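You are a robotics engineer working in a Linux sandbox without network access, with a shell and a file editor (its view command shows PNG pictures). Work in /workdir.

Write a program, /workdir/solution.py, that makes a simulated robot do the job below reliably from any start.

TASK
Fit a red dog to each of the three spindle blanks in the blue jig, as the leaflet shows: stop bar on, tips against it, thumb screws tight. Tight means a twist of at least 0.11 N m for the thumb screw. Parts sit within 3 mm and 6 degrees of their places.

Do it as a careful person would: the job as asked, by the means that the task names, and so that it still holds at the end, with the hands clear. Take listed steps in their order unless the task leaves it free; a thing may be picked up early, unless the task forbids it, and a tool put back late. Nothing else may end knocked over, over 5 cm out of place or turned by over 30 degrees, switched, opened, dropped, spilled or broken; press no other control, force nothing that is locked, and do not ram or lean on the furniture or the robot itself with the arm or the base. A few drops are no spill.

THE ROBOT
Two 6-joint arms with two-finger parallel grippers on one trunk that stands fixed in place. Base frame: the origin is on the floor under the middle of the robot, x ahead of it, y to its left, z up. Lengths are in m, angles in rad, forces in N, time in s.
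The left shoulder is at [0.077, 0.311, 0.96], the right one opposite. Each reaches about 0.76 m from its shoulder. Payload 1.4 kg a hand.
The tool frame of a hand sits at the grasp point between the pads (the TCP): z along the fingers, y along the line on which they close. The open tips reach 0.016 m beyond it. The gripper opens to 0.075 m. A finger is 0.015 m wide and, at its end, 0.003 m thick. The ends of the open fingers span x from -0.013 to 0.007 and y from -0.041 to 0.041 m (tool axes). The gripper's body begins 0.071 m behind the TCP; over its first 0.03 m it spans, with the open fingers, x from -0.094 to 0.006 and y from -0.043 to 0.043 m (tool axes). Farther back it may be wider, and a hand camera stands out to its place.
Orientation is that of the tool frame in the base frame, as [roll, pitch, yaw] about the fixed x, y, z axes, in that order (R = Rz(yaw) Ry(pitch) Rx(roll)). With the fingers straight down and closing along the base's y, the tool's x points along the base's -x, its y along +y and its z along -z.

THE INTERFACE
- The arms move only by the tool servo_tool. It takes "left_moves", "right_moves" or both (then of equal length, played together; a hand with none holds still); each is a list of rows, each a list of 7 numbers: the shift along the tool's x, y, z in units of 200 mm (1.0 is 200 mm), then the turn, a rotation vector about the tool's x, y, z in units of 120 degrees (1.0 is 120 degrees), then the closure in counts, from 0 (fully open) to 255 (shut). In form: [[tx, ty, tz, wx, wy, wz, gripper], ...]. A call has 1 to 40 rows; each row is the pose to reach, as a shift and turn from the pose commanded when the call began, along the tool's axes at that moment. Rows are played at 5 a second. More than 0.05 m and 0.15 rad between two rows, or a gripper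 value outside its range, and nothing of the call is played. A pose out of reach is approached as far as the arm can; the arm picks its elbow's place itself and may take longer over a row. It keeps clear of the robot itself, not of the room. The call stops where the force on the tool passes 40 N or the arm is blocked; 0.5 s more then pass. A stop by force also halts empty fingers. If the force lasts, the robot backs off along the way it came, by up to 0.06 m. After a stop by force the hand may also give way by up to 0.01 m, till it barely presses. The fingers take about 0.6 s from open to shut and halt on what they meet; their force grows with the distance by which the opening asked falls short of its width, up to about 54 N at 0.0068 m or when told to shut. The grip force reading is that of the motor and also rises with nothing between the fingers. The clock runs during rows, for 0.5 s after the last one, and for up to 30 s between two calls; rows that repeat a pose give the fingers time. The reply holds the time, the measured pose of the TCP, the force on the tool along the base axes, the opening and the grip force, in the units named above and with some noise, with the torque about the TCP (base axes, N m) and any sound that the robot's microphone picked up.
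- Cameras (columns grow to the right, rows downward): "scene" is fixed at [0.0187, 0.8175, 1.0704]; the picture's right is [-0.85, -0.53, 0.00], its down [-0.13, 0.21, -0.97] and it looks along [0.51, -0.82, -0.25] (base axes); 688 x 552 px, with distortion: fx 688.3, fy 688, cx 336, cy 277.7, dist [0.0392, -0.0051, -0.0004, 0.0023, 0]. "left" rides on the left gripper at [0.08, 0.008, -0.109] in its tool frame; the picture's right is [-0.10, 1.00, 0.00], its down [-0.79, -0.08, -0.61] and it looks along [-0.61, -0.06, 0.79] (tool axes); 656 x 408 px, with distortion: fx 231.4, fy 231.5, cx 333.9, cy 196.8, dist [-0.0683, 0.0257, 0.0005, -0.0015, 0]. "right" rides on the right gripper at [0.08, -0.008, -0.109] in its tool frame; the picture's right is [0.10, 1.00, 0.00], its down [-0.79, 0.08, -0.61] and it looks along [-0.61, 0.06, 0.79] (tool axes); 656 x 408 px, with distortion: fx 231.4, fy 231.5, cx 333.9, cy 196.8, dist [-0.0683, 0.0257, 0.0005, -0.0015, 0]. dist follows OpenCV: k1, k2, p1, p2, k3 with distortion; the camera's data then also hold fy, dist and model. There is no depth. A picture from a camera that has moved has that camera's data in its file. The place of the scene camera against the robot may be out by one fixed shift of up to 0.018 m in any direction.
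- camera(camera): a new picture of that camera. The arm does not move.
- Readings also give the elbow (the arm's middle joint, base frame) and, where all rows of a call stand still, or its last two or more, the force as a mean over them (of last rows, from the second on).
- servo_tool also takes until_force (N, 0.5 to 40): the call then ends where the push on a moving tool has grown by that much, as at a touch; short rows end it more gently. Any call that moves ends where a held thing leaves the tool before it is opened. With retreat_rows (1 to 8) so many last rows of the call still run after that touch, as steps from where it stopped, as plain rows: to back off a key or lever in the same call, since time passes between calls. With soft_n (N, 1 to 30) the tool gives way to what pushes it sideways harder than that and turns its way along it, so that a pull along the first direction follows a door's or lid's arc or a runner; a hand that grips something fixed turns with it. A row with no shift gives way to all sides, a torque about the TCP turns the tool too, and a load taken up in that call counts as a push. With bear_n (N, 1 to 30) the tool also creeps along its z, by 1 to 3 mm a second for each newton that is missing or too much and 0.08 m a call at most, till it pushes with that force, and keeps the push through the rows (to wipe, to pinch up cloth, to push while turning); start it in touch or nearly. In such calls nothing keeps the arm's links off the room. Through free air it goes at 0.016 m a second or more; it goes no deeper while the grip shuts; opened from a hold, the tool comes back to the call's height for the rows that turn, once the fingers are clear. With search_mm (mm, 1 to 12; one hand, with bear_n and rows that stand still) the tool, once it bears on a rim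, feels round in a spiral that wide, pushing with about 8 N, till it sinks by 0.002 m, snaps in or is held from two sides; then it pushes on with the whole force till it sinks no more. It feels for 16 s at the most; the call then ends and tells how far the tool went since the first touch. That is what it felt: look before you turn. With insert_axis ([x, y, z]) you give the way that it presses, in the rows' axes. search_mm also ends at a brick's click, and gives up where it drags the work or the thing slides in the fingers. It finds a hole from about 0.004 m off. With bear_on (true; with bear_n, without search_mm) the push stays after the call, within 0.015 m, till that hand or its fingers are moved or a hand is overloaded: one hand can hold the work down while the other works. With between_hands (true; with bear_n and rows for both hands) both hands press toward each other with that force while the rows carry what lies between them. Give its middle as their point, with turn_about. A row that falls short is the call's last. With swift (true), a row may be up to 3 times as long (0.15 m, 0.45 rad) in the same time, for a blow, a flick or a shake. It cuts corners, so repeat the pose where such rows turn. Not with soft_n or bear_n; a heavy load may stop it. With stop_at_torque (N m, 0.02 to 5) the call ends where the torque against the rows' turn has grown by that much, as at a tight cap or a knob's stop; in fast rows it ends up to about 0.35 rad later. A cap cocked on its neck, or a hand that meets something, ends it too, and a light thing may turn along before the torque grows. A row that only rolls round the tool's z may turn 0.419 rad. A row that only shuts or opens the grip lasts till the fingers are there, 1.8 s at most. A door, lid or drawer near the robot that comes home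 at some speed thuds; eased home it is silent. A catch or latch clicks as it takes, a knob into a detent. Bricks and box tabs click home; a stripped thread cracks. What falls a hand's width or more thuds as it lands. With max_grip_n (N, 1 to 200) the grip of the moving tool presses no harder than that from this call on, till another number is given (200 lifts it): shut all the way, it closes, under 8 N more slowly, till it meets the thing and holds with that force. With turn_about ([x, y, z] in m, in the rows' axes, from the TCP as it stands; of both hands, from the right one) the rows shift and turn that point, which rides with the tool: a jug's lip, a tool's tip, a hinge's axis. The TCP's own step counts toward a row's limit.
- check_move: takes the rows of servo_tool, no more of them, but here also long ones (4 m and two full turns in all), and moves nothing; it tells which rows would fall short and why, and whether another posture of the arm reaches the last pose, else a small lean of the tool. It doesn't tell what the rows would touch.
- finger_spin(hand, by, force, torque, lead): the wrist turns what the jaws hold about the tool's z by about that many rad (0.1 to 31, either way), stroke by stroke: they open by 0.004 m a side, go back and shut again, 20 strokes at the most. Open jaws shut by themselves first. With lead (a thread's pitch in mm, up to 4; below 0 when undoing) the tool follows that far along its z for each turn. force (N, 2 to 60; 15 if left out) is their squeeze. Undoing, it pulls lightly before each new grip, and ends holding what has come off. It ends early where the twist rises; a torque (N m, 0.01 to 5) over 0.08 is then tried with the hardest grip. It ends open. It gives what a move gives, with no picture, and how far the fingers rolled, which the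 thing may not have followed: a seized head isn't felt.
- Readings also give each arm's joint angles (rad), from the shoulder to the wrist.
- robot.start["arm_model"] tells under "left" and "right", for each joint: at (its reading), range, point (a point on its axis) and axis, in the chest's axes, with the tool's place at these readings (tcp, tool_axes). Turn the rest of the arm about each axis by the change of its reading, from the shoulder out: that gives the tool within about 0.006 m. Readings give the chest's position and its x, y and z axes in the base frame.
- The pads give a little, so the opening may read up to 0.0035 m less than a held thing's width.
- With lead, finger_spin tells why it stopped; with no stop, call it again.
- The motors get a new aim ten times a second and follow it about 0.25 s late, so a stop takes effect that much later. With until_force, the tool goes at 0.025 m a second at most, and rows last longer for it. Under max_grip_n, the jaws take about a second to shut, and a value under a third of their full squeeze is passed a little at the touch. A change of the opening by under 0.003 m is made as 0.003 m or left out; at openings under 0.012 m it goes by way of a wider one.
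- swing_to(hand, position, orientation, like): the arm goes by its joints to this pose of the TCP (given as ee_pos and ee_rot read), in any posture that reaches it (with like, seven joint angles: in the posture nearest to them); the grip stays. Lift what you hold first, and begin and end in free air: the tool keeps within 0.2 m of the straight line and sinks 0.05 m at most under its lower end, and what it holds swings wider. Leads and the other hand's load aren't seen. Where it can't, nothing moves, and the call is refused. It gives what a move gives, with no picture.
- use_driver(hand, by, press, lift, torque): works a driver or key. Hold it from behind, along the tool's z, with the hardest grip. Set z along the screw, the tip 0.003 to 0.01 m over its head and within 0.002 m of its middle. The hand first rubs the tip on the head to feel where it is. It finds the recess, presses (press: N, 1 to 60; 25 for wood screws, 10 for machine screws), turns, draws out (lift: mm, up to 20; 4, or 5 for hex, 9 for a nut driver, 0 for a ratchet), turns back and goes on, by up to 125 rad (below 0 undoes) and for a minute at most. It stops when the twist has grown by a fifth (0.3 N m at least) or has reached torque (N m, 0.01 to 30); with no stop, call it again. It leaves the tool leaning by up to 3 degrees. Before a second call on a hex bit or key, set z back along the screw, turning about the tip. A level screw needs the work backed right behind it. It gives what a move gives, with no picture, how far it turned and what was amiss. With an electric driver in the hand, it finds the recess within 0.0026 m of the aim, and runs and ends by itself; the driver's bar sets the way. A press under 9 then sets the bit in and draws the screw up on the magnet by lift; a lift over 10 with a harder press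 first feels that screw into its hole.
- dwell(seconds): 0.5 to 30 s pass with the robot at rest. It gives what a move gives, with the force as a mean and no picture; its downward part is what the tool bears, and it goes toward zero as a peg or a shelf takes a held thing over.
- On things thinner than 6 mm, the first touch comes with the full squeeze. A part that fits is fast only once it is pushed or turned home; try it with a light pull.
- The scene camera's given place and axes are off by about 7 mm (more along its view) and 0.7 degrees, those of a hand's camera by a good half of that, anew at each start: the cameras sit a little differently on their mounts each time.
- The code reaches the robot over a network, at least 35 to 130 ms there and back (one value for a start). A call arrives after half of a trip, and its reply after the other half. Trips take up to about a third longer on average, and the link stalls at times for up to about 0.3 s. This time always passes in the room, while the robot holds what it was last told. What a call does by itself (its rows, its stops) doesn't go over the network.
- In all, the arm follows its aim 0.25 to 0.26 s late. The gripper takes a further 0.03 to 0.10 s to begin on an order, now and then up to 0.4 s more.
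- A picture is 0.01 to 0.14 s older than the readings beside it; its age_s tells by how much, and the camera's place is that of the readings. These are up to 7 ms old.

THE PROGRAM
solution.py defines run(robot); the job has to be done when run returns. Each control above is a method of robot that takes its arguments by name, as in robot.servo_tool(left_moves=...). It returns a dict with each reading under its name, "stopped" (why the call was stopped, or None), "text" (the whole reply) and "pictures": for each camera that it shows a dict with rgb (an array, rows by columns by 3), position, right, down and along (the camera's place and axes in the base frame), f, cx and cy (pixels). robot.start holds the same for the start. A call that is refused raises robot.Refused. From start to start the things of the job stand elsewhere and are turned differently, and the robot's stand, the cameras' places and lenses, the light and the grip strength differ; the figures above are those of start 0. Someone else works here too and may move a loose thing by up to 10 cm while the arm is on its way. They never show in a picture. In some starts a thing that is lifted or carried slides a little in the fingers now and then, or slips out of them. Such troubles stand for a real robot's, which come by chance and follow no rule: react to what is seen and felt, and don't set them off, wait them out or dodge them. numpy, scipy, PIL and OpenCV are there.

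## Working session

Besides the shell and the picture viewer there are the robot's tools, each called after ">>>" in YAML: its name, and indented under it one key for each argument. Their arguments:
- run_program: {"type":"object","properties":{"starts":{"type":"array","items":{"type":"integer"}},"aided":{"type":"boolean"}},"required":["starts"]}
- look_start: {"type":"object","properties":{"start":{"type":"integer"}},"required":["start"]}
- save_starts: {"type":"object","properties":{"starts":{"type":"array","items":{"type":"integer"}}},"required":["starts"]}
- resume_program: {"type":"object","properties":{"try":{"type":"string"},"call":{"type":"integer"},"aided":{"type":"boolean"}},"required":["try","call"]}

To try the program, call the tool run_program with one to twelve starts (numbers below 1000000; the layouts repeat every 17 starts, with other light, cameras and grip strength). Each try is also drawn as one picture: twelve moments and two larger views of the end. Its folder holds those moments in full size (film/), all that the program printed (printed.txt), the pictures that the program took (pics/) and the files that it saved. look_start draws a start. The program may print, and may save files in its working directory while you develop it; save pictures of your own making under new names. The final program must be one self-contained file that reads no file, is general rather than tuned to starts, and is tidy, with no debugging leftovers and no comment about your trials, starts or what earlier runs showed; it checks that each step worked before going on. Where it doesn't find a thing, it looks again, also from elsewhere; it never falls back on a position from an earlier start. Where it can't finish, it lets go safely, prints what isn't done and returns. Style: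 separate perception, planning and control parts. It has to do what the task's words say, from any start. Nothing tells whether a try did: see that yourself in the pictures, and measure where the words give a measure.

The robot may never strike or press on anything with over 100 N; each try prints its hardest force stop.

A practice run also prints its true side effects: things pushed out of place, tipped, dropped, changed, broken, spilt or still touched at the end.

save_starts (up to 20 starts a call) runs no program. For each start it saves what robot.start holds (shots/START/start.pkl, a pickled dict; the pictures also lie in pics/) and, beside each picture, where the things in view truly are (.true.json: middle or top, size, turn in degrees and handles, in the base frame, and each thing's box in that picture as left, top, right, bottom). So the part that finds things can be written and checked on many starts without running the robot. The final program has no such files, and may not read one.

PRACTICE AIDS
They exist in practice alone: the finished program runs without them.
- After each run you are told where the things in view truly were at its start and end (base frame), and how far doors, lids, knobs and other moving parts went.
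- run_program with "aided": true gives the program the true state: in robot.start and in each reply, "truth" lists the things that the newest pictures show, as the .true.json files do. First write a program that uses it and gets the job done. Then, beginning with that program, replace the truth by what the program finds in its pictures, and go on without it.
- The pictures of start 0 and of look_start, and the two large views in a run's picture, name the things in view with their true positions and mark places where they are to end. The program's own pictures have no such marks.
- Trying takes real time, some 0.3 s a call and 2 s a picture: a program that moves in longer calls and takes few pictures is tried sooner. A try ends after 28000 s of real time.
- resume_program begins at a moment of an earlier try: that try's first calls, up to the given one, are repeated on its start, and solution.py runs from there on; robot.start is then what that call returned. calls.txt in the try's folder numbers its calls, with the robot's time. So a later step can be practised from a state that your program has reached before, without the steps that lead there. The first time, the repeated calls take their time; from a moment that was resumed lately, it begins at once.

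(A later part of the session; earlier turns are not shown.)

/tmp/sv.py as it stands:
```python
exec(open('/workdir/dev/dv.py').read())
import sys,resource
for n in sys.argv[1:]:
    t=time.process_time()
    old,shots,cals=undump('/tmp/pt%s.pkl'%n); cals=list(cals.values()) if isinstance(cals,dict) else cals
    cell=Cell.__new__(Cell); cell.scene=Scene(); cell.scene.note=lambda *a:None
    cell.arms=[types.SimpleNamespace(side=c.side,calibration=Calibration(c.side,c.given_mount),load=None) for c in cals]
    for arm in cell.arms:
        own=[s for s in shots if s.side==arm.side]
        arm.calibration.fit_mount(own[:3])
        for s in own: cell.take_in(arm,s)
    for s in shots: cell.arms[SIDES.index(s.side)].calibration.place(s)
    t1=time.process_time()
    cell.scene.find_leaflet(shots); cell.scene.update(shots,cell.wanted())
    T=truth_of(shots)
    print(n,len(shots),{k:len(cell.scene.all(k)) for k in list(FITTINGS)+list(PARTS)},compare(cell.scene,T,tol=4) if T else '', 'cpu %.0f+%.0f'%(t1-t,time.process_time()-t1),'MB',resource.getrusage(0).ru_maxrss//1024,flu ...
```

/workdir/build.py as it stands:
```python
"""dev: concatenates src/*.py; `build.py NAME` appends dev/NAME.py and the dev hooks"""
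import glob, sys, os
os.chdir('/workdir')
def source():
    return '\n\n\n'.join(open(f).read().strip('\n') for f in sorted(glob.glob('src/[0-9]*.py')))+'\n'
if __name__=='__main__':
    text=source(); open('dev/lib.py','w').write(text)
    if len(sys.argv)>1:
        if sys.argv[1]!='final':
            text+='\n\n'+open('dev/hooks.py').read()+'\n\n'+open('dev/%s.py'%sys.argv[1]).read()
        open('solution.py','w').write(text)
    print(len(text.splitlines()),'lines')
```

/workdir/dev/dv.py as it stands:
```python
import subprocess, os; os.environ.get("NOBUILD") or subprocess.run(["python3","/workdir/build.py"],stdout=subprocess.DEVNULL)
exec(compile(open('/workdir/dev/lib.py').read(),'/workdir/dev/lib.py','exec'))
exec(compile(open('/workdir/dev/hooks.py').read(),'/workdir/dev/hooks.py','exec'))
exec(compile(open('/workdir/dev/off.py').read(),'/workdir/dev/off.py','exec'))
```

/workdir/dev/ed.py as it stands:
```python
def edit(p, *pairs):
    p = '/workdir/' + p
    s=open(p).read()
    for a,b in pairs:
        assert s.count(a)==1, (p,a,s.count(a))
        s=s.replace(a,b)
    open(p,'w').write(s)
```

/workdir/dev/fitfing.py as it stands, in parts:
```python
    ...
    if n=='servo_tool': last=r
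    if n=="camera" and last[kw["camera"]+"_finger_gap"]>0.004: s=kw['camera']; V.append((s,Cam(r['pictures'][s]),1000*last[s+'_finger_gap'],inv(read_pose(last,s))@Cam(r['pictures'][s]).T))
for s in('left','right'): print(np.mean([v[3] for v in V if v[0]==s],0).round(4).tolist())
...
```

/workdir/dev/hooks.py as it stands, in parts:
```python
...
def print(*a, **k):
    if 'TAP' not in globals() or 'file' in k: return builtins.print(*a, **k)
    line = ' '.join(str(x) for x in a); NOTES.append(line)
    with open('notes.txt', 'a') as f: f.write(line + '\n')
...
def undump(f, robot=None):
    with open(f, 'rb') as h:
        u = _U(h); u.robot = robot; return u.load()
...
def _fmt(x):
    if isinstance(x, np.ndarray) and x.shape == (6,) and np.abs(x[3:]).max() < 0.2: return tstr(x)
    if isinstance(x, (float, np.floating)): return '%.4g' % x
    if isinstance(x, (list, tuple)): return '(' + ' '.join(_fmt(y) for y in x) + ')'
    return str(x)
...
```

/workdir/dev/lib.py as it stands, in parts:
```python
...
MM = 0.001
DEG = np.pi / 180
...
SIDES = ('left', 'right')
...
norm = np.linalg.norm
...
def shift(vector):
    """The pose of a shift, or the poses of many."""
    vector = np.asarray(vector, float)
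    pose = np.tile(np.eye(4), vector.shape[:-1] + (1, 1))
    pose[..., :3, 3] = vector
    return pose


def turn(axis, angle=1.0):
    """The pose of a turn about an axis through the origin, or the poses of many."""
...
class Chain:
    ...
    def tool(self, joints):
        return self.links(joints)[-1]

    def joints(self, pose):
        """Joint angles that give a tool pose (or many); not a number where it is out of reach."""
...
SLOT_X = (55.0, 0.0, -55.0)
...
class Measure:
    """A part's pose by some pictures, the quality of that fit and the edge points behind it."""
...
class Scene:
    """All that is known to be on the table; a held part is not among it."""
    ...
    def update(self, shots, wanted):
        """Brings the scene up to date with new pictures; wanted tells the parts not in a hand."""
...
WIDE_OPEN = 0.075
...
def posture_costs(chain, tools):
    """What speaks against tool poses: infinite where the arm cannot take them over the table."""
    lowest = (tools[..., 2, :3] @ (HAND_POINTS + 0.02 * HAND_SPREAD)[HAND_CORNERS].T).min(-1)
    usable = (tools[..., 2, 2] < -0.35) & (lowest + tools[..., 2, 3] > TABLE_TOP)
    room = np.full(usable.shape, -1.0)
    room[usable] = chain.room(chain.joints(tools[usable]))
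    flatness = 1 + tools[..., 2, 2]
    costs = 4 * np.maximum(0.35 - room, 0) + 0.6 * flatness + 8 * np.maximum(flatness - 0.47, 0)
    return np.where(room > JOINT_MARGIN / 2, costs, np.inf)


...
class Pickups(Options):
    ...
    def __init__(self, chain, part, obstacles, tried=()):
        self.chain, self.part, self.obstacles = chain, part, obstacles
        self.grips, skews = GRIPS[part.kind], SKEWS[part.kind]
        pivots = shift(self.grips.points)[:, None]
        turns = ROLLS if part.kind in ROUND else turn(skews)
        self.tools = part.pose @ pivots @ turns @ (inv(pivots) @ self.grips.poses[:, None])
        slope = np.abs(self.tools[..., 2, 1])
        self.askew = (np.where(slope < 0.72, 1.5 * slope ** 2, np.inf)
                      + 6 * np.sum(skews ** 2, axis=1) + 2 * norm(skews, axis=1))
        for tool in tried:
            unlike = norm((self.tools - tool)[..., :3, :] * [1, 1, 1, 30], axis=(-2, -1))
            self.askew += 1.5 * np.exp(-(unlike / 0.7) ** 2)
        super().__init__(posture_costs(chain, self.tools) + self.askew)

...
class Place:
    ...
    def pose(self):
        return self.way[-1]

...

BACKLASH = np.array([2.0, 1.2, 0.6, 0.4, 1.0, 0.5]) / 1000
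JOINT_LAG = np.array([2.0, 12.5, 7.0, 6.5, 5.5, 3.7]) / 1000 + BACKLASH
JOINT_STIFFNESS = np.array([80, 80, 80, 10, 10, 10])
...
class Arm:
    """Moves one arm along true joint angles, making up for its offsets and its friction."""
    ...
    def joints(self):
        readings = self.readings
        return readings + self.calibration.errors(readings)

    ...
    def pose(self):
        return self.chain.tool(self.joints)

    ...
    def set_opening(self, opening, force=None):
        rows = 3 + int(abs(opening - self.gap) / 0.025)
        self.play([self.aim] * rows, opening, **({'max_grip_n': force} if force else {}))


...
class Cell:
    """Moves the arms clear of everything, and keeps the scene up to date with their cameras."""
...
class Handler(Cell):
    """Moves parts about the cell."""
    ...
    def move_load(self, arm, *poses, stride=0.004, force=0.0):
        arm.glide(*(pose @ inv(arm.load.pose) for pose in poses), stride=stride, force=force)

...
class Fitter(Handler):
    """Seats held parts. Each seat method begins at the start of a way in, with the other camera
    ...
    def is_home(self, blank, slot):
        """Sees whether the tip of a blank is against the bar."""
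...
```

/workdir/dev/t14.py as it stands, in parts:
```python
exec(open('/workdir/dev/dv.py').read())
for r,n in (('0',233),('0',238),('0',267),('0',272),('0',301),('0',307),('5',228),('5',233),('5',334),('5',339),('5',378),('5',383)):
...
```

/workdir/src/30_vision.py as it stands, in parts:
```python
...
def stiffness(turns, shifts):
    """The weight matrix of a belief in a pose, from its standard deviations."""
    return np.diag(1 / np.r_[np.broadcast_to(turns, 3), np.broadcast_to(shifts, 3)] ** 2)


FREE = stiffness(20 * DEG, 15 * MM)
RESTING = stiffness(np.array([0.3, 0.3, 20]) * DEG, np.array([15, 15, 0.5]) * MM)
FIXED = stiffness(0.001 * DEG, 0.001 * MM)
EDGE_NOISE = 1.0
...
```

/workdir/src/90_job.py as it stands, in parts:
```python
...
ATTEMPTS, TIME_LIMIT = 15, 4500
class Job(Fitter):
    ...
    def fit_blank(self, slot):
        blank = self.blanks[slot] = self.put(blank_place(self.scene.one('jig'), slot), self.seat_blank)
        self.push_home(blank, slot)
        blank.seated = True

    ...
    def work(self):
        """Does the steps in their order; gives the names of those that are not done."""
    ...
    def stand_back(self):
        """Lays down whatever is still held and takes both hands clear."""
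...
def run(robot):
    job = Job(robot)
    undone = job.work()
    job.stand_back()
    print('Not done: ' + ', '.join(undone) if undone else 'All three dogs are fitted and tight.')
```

```bash
cd /workdir; python3 - <<'E'
exec(open('/workdir/dev/ed.py').read())
edit('src/55_grips.py',
("""    lowest = (tools[..., 2, :3] @""","""    if len(tools) > 200:
        return np.concatenate([posture_costs(chain, half) for half in np.array_split(tools, 2)])
    lowest = (tools[..., 2, :3] @"""),
("norm((self.tools - tool)[..., :3, :] * [1, 1, 1, 30], axis=(-2, -1))","norm((self.tools[..., :3, 2:] - tool[:3, 2:]) * [1.4, 30], axis=(-2, -1))"),
("norm((self.tools[..., :3, 2:] - tool[:3, 2:]) * [1.4, 30], axis=(-2, -1))","norm((self.tools[..., :3, 1:] - tool[:3, 1:]) * [1.2, 1.2, 30], axis=(-2, -1))"))
E
python3 /tmp/mem.py; NOBUILD=1 python3 /tmp/sv.py 2 14 > /tmp/l1.txt 2>&1 & NOBUILD=1 python3 /tmp/sv.py 5 4 > /tmp/l2.txt 2>&1; wait; cat /tmp/l1.txt /tmp/l2.txt | cut -c1-330; cat dev/x_all.py; python3 -m pyflakes dev/lib.py
```

```text
base (87, 92)
loaded (87, 92)
bar 0 6.399691340732912 True (150, 233) peak 119 10.0
dog 0 0.6393928049482508 True (150, 233) peak 7 0.1
blank 1 0.7041895608555466 True (150, 233) peak 78 7.9
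screw 1 2.1244538412215888 True (150, 233) peak 29 0.9
vp 29 (152, 233)
2 18 {'jig': 1, 'leaflet': 1, 'dog board': 1, 'blank board': 1, 'bar': 1, 'dog': 3, 'screw': 3, 'blank': 3} ['dog [-0.9  0.5  0.1] yaw -179.6 tilt 0/0'] cpu 24+33 MB 218
14 18 {'jig': 1, 'leaflet': 1, 'dog board': 1, 'blank board': 1, 'bar': 1, 'dog': 3, 'screw': 3, 'blank': 3} ['leaflet [ 4.3 -1.9 -0.5] yaw 0.3 tilt 0/0', 'dog [-0.2  1.   0.7] yaw 179.0 tilt 1/0', 'dog [-0.2 -0.3  0.7] yaw -179.6 tilt 1/0'] cpu 24+27 MB 256
5 18 {'jig': 1, 'leaflet': 1, 'dog board': 1, 'blank board': 1, 'bar': 1, 'dog': 3, 'screw': 2, 'blank': 3} ['leaflet [ 1.4  3.9 -0.5] yaw 0.1 tilt 0/0', 'dog [0.1 1.4 0.9] yaw -178.4 tilt 2/0', 'dog [ 0.1 -0.7  0.4] yaw -179.7 tilt 1/0'] cpu 25+30 MB 214
4 18 {'jig': 1, 'leaflet': 1, 'dog board': 1, 'blank board': 1, 'bar': 1, 'dog': 3, 'screw': 3, 'blank': 3} ['dog [1.  0.6 0.6] yaw -179.2 tilt 1/0'] cpu 22+31 MB 252
def run(robot):
    tap, job = begin(robot, Job); QUIET.update(('locate', 'track')); crash = ''
    try:
        if 'RECOVER' in globals() or job.setbacks: job.recover()
        undone = job.work(); job.stand_back(); checkpoint(job, 'end')
    except Exception: crash = traceback.format_exc(); checkpoint(job, 'fail'); undone = ['crash']
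    builtins.print(digest(NOTES)[-1500:], crash[-900:])
    builtins.print('SUMMARY', 'not done: %s' % undone[:1] if undone else 'all done', 'clock', tap.clock, 'cpu %.0f' % time.process_time(), 'MB', __import__('resource').getrusage(0).ru_maxrss // 1024)
python3.13: No module named pyflakes
```

```bash
cd /workdir; cat > dev/names.py <<'E'
"""undefined / unused global names, unused methods, long lines"""
import ast,sys,builtins,re,symtable
text=open(sys.argv[1]).read(); tree=ast.parse(text)
top=symtable.symtable(text,'x','exec'); defined={s.get_name() for s in top.get_symbols() if s.is_assigned() or s.is_imported() or s.is_namespace()}
used=set()
def walk(t):
    for s in t.get_symbols():
        if s.is_referenced() and (s.is_global() or t is top): used.add(s.get_name())
        if t is not top and t.get_type()=='function' and s.is_local() and not s.is_referenced() and not s.is_parameter() and not s.get_name().startswith(('_','.')) and not any(s.get_name() in [x.get_name() for x in c.get_symbols()] for c in t.get_children()): print('unused local',t.get_name(),s.get_name())
    for c in t.get_children(): walk(c)
walk(top)
print('undefined',sorted(used-defined-set(dir(builtins)))); print('unused',sorted(defined-used))
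attrs={n.attr for n in ast.walk(tree) if isinstance(n,ast.Attribute)}
print('unused methods',[f.name for c in ast.walk(tree) if isinstance(c,ast.ClassDef) for f in c.body if isinstance(f,ast.FunctionDef) and f.name not in attrs and not f.name.startswith('__')])
print('long',[(i+1,len(l)) for i,l in enumerate(text.split('\n')) if len(l)>110])
E
python3 build.py; python3 dev/names.py dev/lib.py; sed -n '8,135p' src/90_job.py
```

```text
2807 lines
unused local edge_maps du
unused local edge_maps dv
unused local align spread
unused local painted_points colours
unused local painted_points seen
unused local measure colour
unused local resample marks
unused local route first
unused local route last
unused local viewpoints tool
unused local play opening
unused local wanted held
unused local steps part
unused local steps method
undefined ['checkpoint', 'pstr']
unused ['RESTING', 'run']
unused methods []
long [(1265, 131), (2383, 128), (2505, 111), (2715, 158), (2764, 112), (2765, 113)]
class Job(Fitter):
    """Works through the steps of the leaflet, and starts a step over after a setback."""

    def __init__(self, robot):
        super().__init__(robot)
        self.done, self.setbacks, self.fumbles = 0, 0, 0
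        self.dogs, self.blanks, self.checked, self.tried = {}, {}, set(), []

    def lying_in(self, place):
        return [part for part in self.scene.loose(place.kind)
                if norm((part.pose - place.pose)[:3, 3]) < 0.025]

    def choose(self, place):
        """The part that was last seen or handled; another one after many setbacks."""
        self.search(place.kind)
        parts = self.lying_in(place) or self.scene.loose(place.kind)
        if not parts:
            raise Setback('no %s was found' % place.kind)
        return parts[-1 - self.setbacks // 3 % len(parts)]

    def staging(self, arm, place, planned):
        """Places at which to lay the load down for a better grip, a planned one first."""
        yield from planned
        chains, obstacles = [each.calibration.chain for each in self.arms], self.scene.things + [FURNITURE]
        deliveries = [Deliveries(chain, place, GRIPS[place.kind], obstacles) for chain in chains]
        for _, aside in staging_places(chains, arm.held(), deliveries, obstacles):
            yield aside

    def put(self, place, seat):
        """Gets a part into a place, by way of the table if it needs another grip; gives the part."""
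        for _ in range(5):
            arm, planned = next((arm for arm in self.arms if arm.load), None), []
            if arm is None:
                part = self.inspect(self.choose(place))
                if place.holds(part):
                    return part
                k, transfer = plan_transfer([each.calibration.chain for each in self.arms], part, place,
                                            self.scene.others(part) + [FURNITURE], self.tried)
                arm, planned = self.arms[k], [] if transfer.place is place else [transfer.place]
                self.scene.note('plan', arm.side, transfer.cost, transfer.place is place, pstr(transfer.grip), list(arm.chain.joints(transfer.tool).round(2)))
                self.tried, self.fumbles = self.tried + [transfer.tool], 0
                self.take(arm, part, transfer)
            way = self.way_in(arm, place) if self.fumbles < 2 else None
            self.fumbles += 1
            if way is None:
                self.scene.note('aside')
                self.set_aside(arm, self.staging(arm, place, planned))
                continue
            self.bring(arm, way)
            self.watch(arm, way)
            seat(arm, way)
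            part = self.let_go(arm)
            seen = self.scene.track(self.both_shots(arm), part, HELD, [place.home(part.pose)])
            self.scene.note('confirm', place.kind, seen, twist_between(place.home(part.pose), part.pose))
            if seen and place.holds(part):
                return part
        raise Setback('the %s does not get into its place' % place.kind)

    def fit_bar(self):
        place = bar_place(self.scene.one('jig'))
        bar = self.put(place, self.seat_bar)
        bar.pose, bar.seated = place.home(bar.pose), True

    def fit_dog(self, slot):
        place = dog_place(self.scene.one('jig'), slot)
        dog = self.dogs[slot] = self.put(place, self.seat_dog)
        dog.pose, dog.seated = place.home(dog.pose), True

    def fit_blank(self, slot):
        blank = self.blanks[slot] = self.put(blank_place(self.scene.one('jig'), slot), self.seat_blank)
        self.push_home(blank, slot)
        blank.seated = True

    def fit_screw(self, slot):
        """Clamps a blank, once it is seen to lie against the bar still."""
        blank = self.blanks[slot]
        if slot not in self.checked:
            blank.seated = blank.seated and self.is_home(blank, slot)
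            if not blank.seated:
                self.fit_blank(slot)
            self.checked.add(slot)
        screw = self.put(screw_place(self.dogs[slot]), self.seat_screw)
        self.tighten(screw, self.dogs[slot])
        screw.seated = True

    def steps(self):
        """The name of each step, its method and that method's arguments."""
        steps = [('finding the things', self.survey), ('stop bar', self.fit_bar)]
        for part, method in (('dog', self.fit_dog), ('blank', self.fit_blank), ('thumb screw', self.fit_screw)):
            steps += [(name + ' ' + part, method, slot) for name, slot in zip(('far', 'middle', 'near'), SLOT_X)]
        return steps

    def recover(self):
        """Gets both hands clear after a setback, an empty one first."""
        for arm in sorted(self.arms, key=lambda arm: arm.load is not None):
            with contextlib.suppress(Setback):
                self.withdraw(arm)
                if not arm.load:
                    self.park(arm)

    def work(self):
        """Does the steps in their order; gives the names of those that are not done."""
        steps = self.steps()
        while self.done < len(steps) and self.setbacks < ATTEMPTS and self.link.reply['clock'] < TIME_LIMIT:
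            name, method, *arguments = steps[self.done]
            try:
                method(*arguments)
                self.done, self.setbacks, self.tried = self.done + 1, 0, []
                checkpoint(self, name.replace(' ', '_'))
            except Setback as setback:
                print('%s: %s' % (name, setback))
                self.setbacks += 1
                checkpoint(self, 'setback')
                self.recover()
        return [name for name, *_ in steps[self.done:]]

    def stand_back(self):
        """Lays down whatever is still held and takes both hands clear."""
        for arm in sorted(self.arms, key=lambda arm: arm.load is None) * 2:
            try:
                if arm.load:
                    self.set_aside(arm)
                self.park(arm)
            except Setback:
                self.recover()


def run(robot):
```

```bash
cd /workdir; python3 - <<'E'
exec(open('/workdir/dev/ed.py').read())
edit('src/90_job.py',
("self.dogs, self.blanks, self.checked, self.tried = {}, {}, set(), []","self.dogs, self.blanks, self.tried = {}, {}, []"),
("""    def fit_screw(self, slot):
        \"\"\"Clamps a blank, once it is seen to lie against the bar still.\"\"\"
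        blank = self.blanks[slot]
        if slot not in self.checked:
            blank.seated = blank.seated and self.is_home(blank, slot)
            if not blank.seated:
                self.fit_blank(slot)
            self.checked.add(slot)
""","""    def check_tip(self, slot):
        \"\"\"Makes sure that a blank still lies against the bar before it is clamped.\"\"\"
        blank = self.blanks[slot]
        blank.seated = blank.seated and self.is_home(blank, slot)
        if not blank.seated:
            self.fit_blank(slot)

    def fit_screw(self, slot):
"""),
("""        for part, method in (('dog', self.fit_dog), ('blank', self.fit_blank), ('thumb screw', self.fit_screw)):
            steps += [(name + ' ' + part, method, slot) for name, slot in zip(('far', 'middle', 'near'), SLOT_X)]
""","""        for stage in ({'dog': self.fit_dog}, {'blank': self.fit_blank},
                      {'tip': self.check_tip, 'thumb screw': self.fit_screw}):
            steps += [(where + ' ' + what, method, slot)
                      for where, slot in zip(('far', 'middle', 'near'), SLOT_X)
                      for what, method in stage.items()]
"""),
("""        while self.done < len(steps) and self.setbacks < ATTEMPTS and self.link.reply['clock'] < TIME_LIMIT:
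""","""        while (self.done < len(steps) and self.setbacks < ATTEMPTS
               and self.link.reply['clock'] < TIME_LIMIT):
"""))
edit('src/30_vision.py',("RESTING = stiffness(np.array([0.3, 0.3, 20]) * DEG, np.array([15, 15, 0.5]) * MM)\n",""))
edit('dev/x_all.py',("def run(robot):","TIME_LIMIT = 3300\ndef run(robot):"),("[-1500:]","[-1100:]"))
E
cat > /tmp/smoke.py <<'E'
exec(open('/workdir/dev/dv.py').read())
# kinematic mock: perfect perception, checks only that the control code runs
job=undump('runs/034_start6/ck_64_finding_the_things.pkl'); job.link=job.arms[0].link; job.fumbles=0; job.blanks={}
class R:
    Refused=KeyError
    def __init__(s): s.rep=dict(job.link.reply); s.aim={a.side:a.ideal.tool(a.aim) for a in job.arms}; s.turns=0
    def servo_tool(s,**k):
        for side in SIDES:
            if side+'_moves' in k:
                r=np.array(k[side+'_moves'][-1]); s.aim[side]=P=s.aim[side]@shift(r[:3]*.2)@turn(r[3:6]*120*DEG)
                a=job.arms[SIDES.index(side)]; q=a.ideal.joints(P)-a.senses*(JOINT_LAG-BACKLASH)*0
                s.rep[side+'_ee_pos']=P[:3,3]; s.rep[side+'_ee_rot']=Rotation.from_matrix(P[:3,:3]).as_euler('xyz')
                s.rep[side+'_finger_gap']=max(WIDE_OPEN*(1-r[6]/255),W[0]); s.rep[side+'_moment']=[0,0,0.02 if D[0]<13 else 0.004*k.get('max_grip_n',G[0])]; G[0]=k.get('max_grip_n',G[0])
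        s.rep.update(stopped=None,text='',clock=s.rep['clock']+1); return dict(s.rep)
    def swing_to(s,**k): return dict(s.rep)
W=[0];D=[7];G=[8]
job.link.robot=R(); globals()['JOINT_LAG']=JOINT_LAG*1e-3; globals()['BACKLASH']=BACKLASH*0
Cell.shoot=lambda s,a: types.SimpleNamespace(eye=(a.pose@a.calibration.mount)[:3,3],bystanders=[])
Scene.locate=lambda *a:None; Scene.shows=lambda *a:True; Scene.track=lambda *a:True; Arm.trim_by=lambda *a:None
Scene.register=Scene.update=lambda *a:None; Scene.recognise=lambda s,n,a,sh,e:Measure(e[0],.9,200)
Scene.gauge_along=lambda *a:0.0; Handler.check_hold=lambda *a:None
_take=Handler.take
def take(s,a,p,t): W[0]=t.width; D[0]=7; _take(s,a,p,t)
Handler.take=take
def gauge(s,*a): D[0]=min(D[0]+.8,13.3); return D[0]
Fitter.gauge=gauge
Fitter.feel_in=lambda s,a,e,*x: s.move_load(a,e)
_lg=Handler.let_go
def checkpoint(j,t): print('ck',t,flush=True)
Scene.note=lambda s,*a: print('   ',*[_fmt(x) for x in a]) if a[0] in('stroke','aside','plan') else None
job.done=1
print(job.work()); job.stand_back()
E
timeout 550 python3 /tmp/smoke.py 2>&1 | cut -c1-150 | tail -70
```

```text
    aside
    plan left 14.5 False [12.1 -0.   0.7] rpy [ -0.  84. 180.] (-0.48 0.56 2.1 0.22 1.43 -0.46)
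    aside
    plan left 15.13 False [11.7 -0.  16.2] rpy [-180.   84.    0.] (-0.36 1.11 1.16 1.18 1.68 -0.34)
    aside
    plan left 16.23 False [12.1 -0.   0.7] rpy [ -0.  84. 180.] (-0.48 0.56 2.1 0.22 1.43 -0.46)
    aside
far dog: the dog does not get into its place
ck setback
    plan left 16.86 False [11.7 -0.  16.2] rpy [-180.   84.    0.] (-0.36 1.11 1.16 1.18 1.68 -0.34)
    aside
    plan left 17.78 False [12.1 -0.  13.7] rpy [ -0.  84. 180.] (-0.46 0.59 2.04 0.24 1.44 -0.44)
    aside
    plan left 18.8 False [11.7 -0.  16.2] rpy [-180.   84.    0.] (-0.36 1.11 1.16 1.18 1.68 -0.34)
    aside
    plan left 19.28 False [12.1 -0.   0.7] rpy [ -0.  84. 180.] (-0.48 0.56 2.1 0.22 1.43 -0.46)
    aside
    plan left 20.53 False [11.7 -0.  16.2] rpy [-180.   84.    0.] (-0.36 1.11 1.16 1.18 1.68 -0.34)
    aside
far dog: the dog does not get into its place
ck setback
    plan left 21 False [12.1 -0.   0.7] rpy [ -0.  84. 180.] (-0.48 0.56 2.1 0.22 1.43 -0.46)
    aside
    plan left 22.08 False [11.7 -0.   3.2] rpy [-180.   84.    0.] (-0.37 1.06 1.26 1.12 1.68 -0.35)
    aside
    plan left 22.82 False [12.1 -0.  13.7] rpy [ -0.  84. 180.] (-0.46 0.59 2.04 0.24 1.44 -0.44)
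    aside
    plan left 23.79 False [11.7 -0.  16.2] rpy [-180.   84.    0.] (-0.36 1.11 1.16 1.18 1.68 -0.34)
    aside
    plan left 24.27 False [12.1 -0.   0.7] rpy [ -0.  84. 180.] (-0.48 0.56 2.1 0.22 1.43 -0.46)
    aside
far dog: the dog does not get into its place
ck setback
    plan left 7.171 False [12. -0.  2.] rpy [180.  90.   0.] (0.81 1.01 1.24 0.9 1.56 0.81)
    aside
    plan left 25.52 False [11.7 -0.  16.2] rpy [-180.   84.    0.] (-0.36 1.11 1.16 1.18 1.68 -0.34)
    aside
    plan left 8.671 False [12. -0.  2.] rpy [180.  90.   0.] (0.81 1.01 1.24 0.9 1.56 0.81)
    aside
    plan left 26 False [12.1 -0.   0.7] rpy [ -0.  84. 180.] (-0.48 0.56 2.1 0.22 1.43 -0.46)
    aside
    plan left 9.708 False [12. -0. 15.] rpy [180.  90.   0.] (0.79 1.05 1.17 0.93 1.56 0.79)
    aside
far dog: the dog does not get into its place
ck setback
    plan left 27.12 False [11.7 -0.   3.2] rpy [-180.   84.    0.] (-0.37 1.06 1.26 1.12 1.68 -0.35)
    aside
    plan left 11.05 False [12.1 -0.   0.7] rpy [ -0.  84. 180.] (0.9 0.81 1.6 0.53 1.8 0.88)
    aside
    plan left 27.86 False [12.1 -0.  13.7] rpy [ -0.  84. 180.] (-0.46 0.59 2.04 0.24 1.44 -0.44)
    aside
    plan left 11.88 False [12. -0. 15.] rpy [180.  90.   0.] (0.79 1.05 1.17 0.93 1.56 0.79)
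    aside
    plan left 28.79 False [11.7 -0.  16.2] rpy [-180.   84.    0.] (-0.36 1.11 1.16 1.18 1.68 -0.34)
    aside
far dog: the dog does not get into its place
ck setback
    plan left 13.22 False [12.1 -0.   0.7] rpy [ -0.  84. 180.] (0.9 0.81 1.6 0.53 1.8 0.88)
    aside
    plan left 29.26 False [12.1 -0.   0.7] rpy [ -0.  84. 180.] (-0.48 0.56 2.1 0.22 1.43 -0.46)
    aside
    plan left 14.05 False [12. -0. 15.] rpy [180.  90.   0.] (0.79 1.05 1.17 0.93 1.56 0.79)
    aside
    plan left 30.51 False [11.7 -0.  16.2] rpy [-180.   84.    0.] (-0.36 1.11 1.16 1.18 1.68 -0.34)
    aside
    plan left 15.39 False [12.1 -0.   0.7] rpy [ -0.  84. 180.] (0.9 0.81 1.6 0.53 1.8 0.88)
    aside
far dog: the dog does not get into its place
ck setback
['far dog', 'middle dog', 'near dog', 'far blank', 'middle blank', 'near blank', 'far tip', 'far thumb screw', 'middle tip', 'middle thumb screw', 'ne
```

```bash
cd /workdir; sed -i 's/^job.done=1/job.done=1; globals()["JOINT_STIFFNESS"]=JOINT_STIFFNESS*1e4; ATTEMPTS=2/' /tmp/smoke.py; timeout 550 python3 /tmp/smoke.py 2>&1 | cut -c1-150 | awk '!/stroke 8/' | head -90
```

```text
    plan left 3.095 True [-0.   4.3 14.5] rpy [180.  24.  90.] (0.04 1.11 1.02 0.64 1.22 -1.37)
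ck stop_bar
    plan left 0.8727 True [-0.   4.3  7.5] rpy [-180.   42.   90.] (0.02 0.65 1.85 -0.07 1.71 0.15)
ck far_dog
    plan left 0.4987 True [ 0.  -3.1  8.3] rpy [180.  30. -90.] (0.25 0.87 1.34 0.44 1.76 0.34)
ck middle_dog
    plan left 0.4238 True [ 0.  -1.7  8.8] rpy [180.  18. -90.] (0.11 0.97 1.1 0.77 1.66 0.25)
ck near_dog
    plan right 0.7246 True [ 4.7  0.  -8.2] rpy [180. -72. 180.] (0.24 0.74 1.67 0.63 1.28 -1.15)
ck far_blank
    plan right 0.3287 True [ 4.7  0.  -8.2] rpy [180. -72. 180.] (0.19 0.9 1.36 0.78 1.28 -1.2)
ck middle_blank
    plan right 0.2823 True [ 4.7  0.  -8.2] rpy [180. -72. 180.] (0.17 1 1.18 0.77 1.31 -1.23)
ck near_blank
ck far_tip
    plan left 3.615 True [-9.3  0.   6.2] rpy [180.  66. 180.] (-0.02 1.2 1.03 1.36 1.57 -0.25)
    stroke 27 18 0.022 (0.108 0.108) [ 0.   0.5 -0.4]
    stroke 36 18 0.022 (0.144 0.144) [ 0.   0.5 -0.4]
    stroke 45 18 0.022 (0.18 0.18) [ 0.   0.5 -0.4]
    stroke 54 10 0.022 (0.216 0.216) [ 0.   0.5 -0.4]
ck far_thumb_screw
ck middle_tip
    plan left 3.094 True [-9.3  0.   6.2] rpy [180.  66. 180.] (0.44 1.14 1.16 1.29 1.6 -0.32)
    stroke 27 23 0.022 (0.108 0.108) [ 0.   0.5 -0.4]
    stroke 36 23 0.022 (0.144 0.144) [ 0.   0.5 -0.4]
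    stroke 45 23 0.022 (0.18 0.18) [ 0.   0.5 -0.4]
    stroke 54 11 0.022 (0.216 0.216) [ 0.   0.5 -0.4]
ck middle_thumb_screw
ck near_tip
    plan left 2.238 True [-6.   0.  11.7] rpy [180.  36. 180.] (0.08 0.54 2.16 -0.12 1.61 0.32)
    stroke 27 25 0.022 (0.108 0.108) [ 0.   0.5 -0.4]
    stroke 36 25 0.022 (0.144 0.144) [ 0.   0.5 -0.4]
    stroke 45 25 0.022 (0.18 0.18) [ 0.   0.5 -0.4]
    stroke 54 9 0.022 (0.216 0.216) [ 0.   0.5 -0.4]
ck near_thumb_screw
[]
```

```bash
cd /workdir; ls; ls backup; cp -r src backup/src6; cat dev/x_all.py; python3 build.py x_all; wc -l solution.py src/*; python3 -c "import ast;ast.parse(open('solution.py').read())"
```

```text
backup
build.py
data
dev
dump_truth.py
par.sh
pics
runs
shots
solution.py
src
start0
src2
src3
src4
src5
src_1755
TIME_LIMIT = 3300
def run(robot):
    tap, job = begin(robot, Job); QUIET.update(('locate', 'track')); crash = ''
    try:
        if 'RECOVER' in globals() or job.setbacks: job.recover()
        undone = job.work(); job.stand_back(); checkpoint(job, 'end')
    except Exception: crash = traceback.format_exc(); checkpoint(job, 'fail'); undone = ['crash']
    builtins.print(digest(NOTES)[-1100:], crash[-900:])
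    builtins.print('SUMMARY', 'not done: %s' % undone[:1] if undone else 'all done', 'clock', tap.clock, 'cpu %.0f' % time.process_time(), 'MB', __import__('resource').getrusage(0).ru_maxrss // 1024)
2965 lines
  2965 solution.py
    29 src/00_head.py
   148 src/10_geometry.py
   408 src/20_models.py
   292 src/30_vision.py
   115 src/35_calibration.py
   417 src/40_scene.py
   127 src/50_paths.py
   421 src/55_grips.py
   188 src/60_control.py
   112 src/70_cell.py
   197 src/75_handling.py
   189 src/80_fitting.py
   143 src/90_job.py
  5751 total
```

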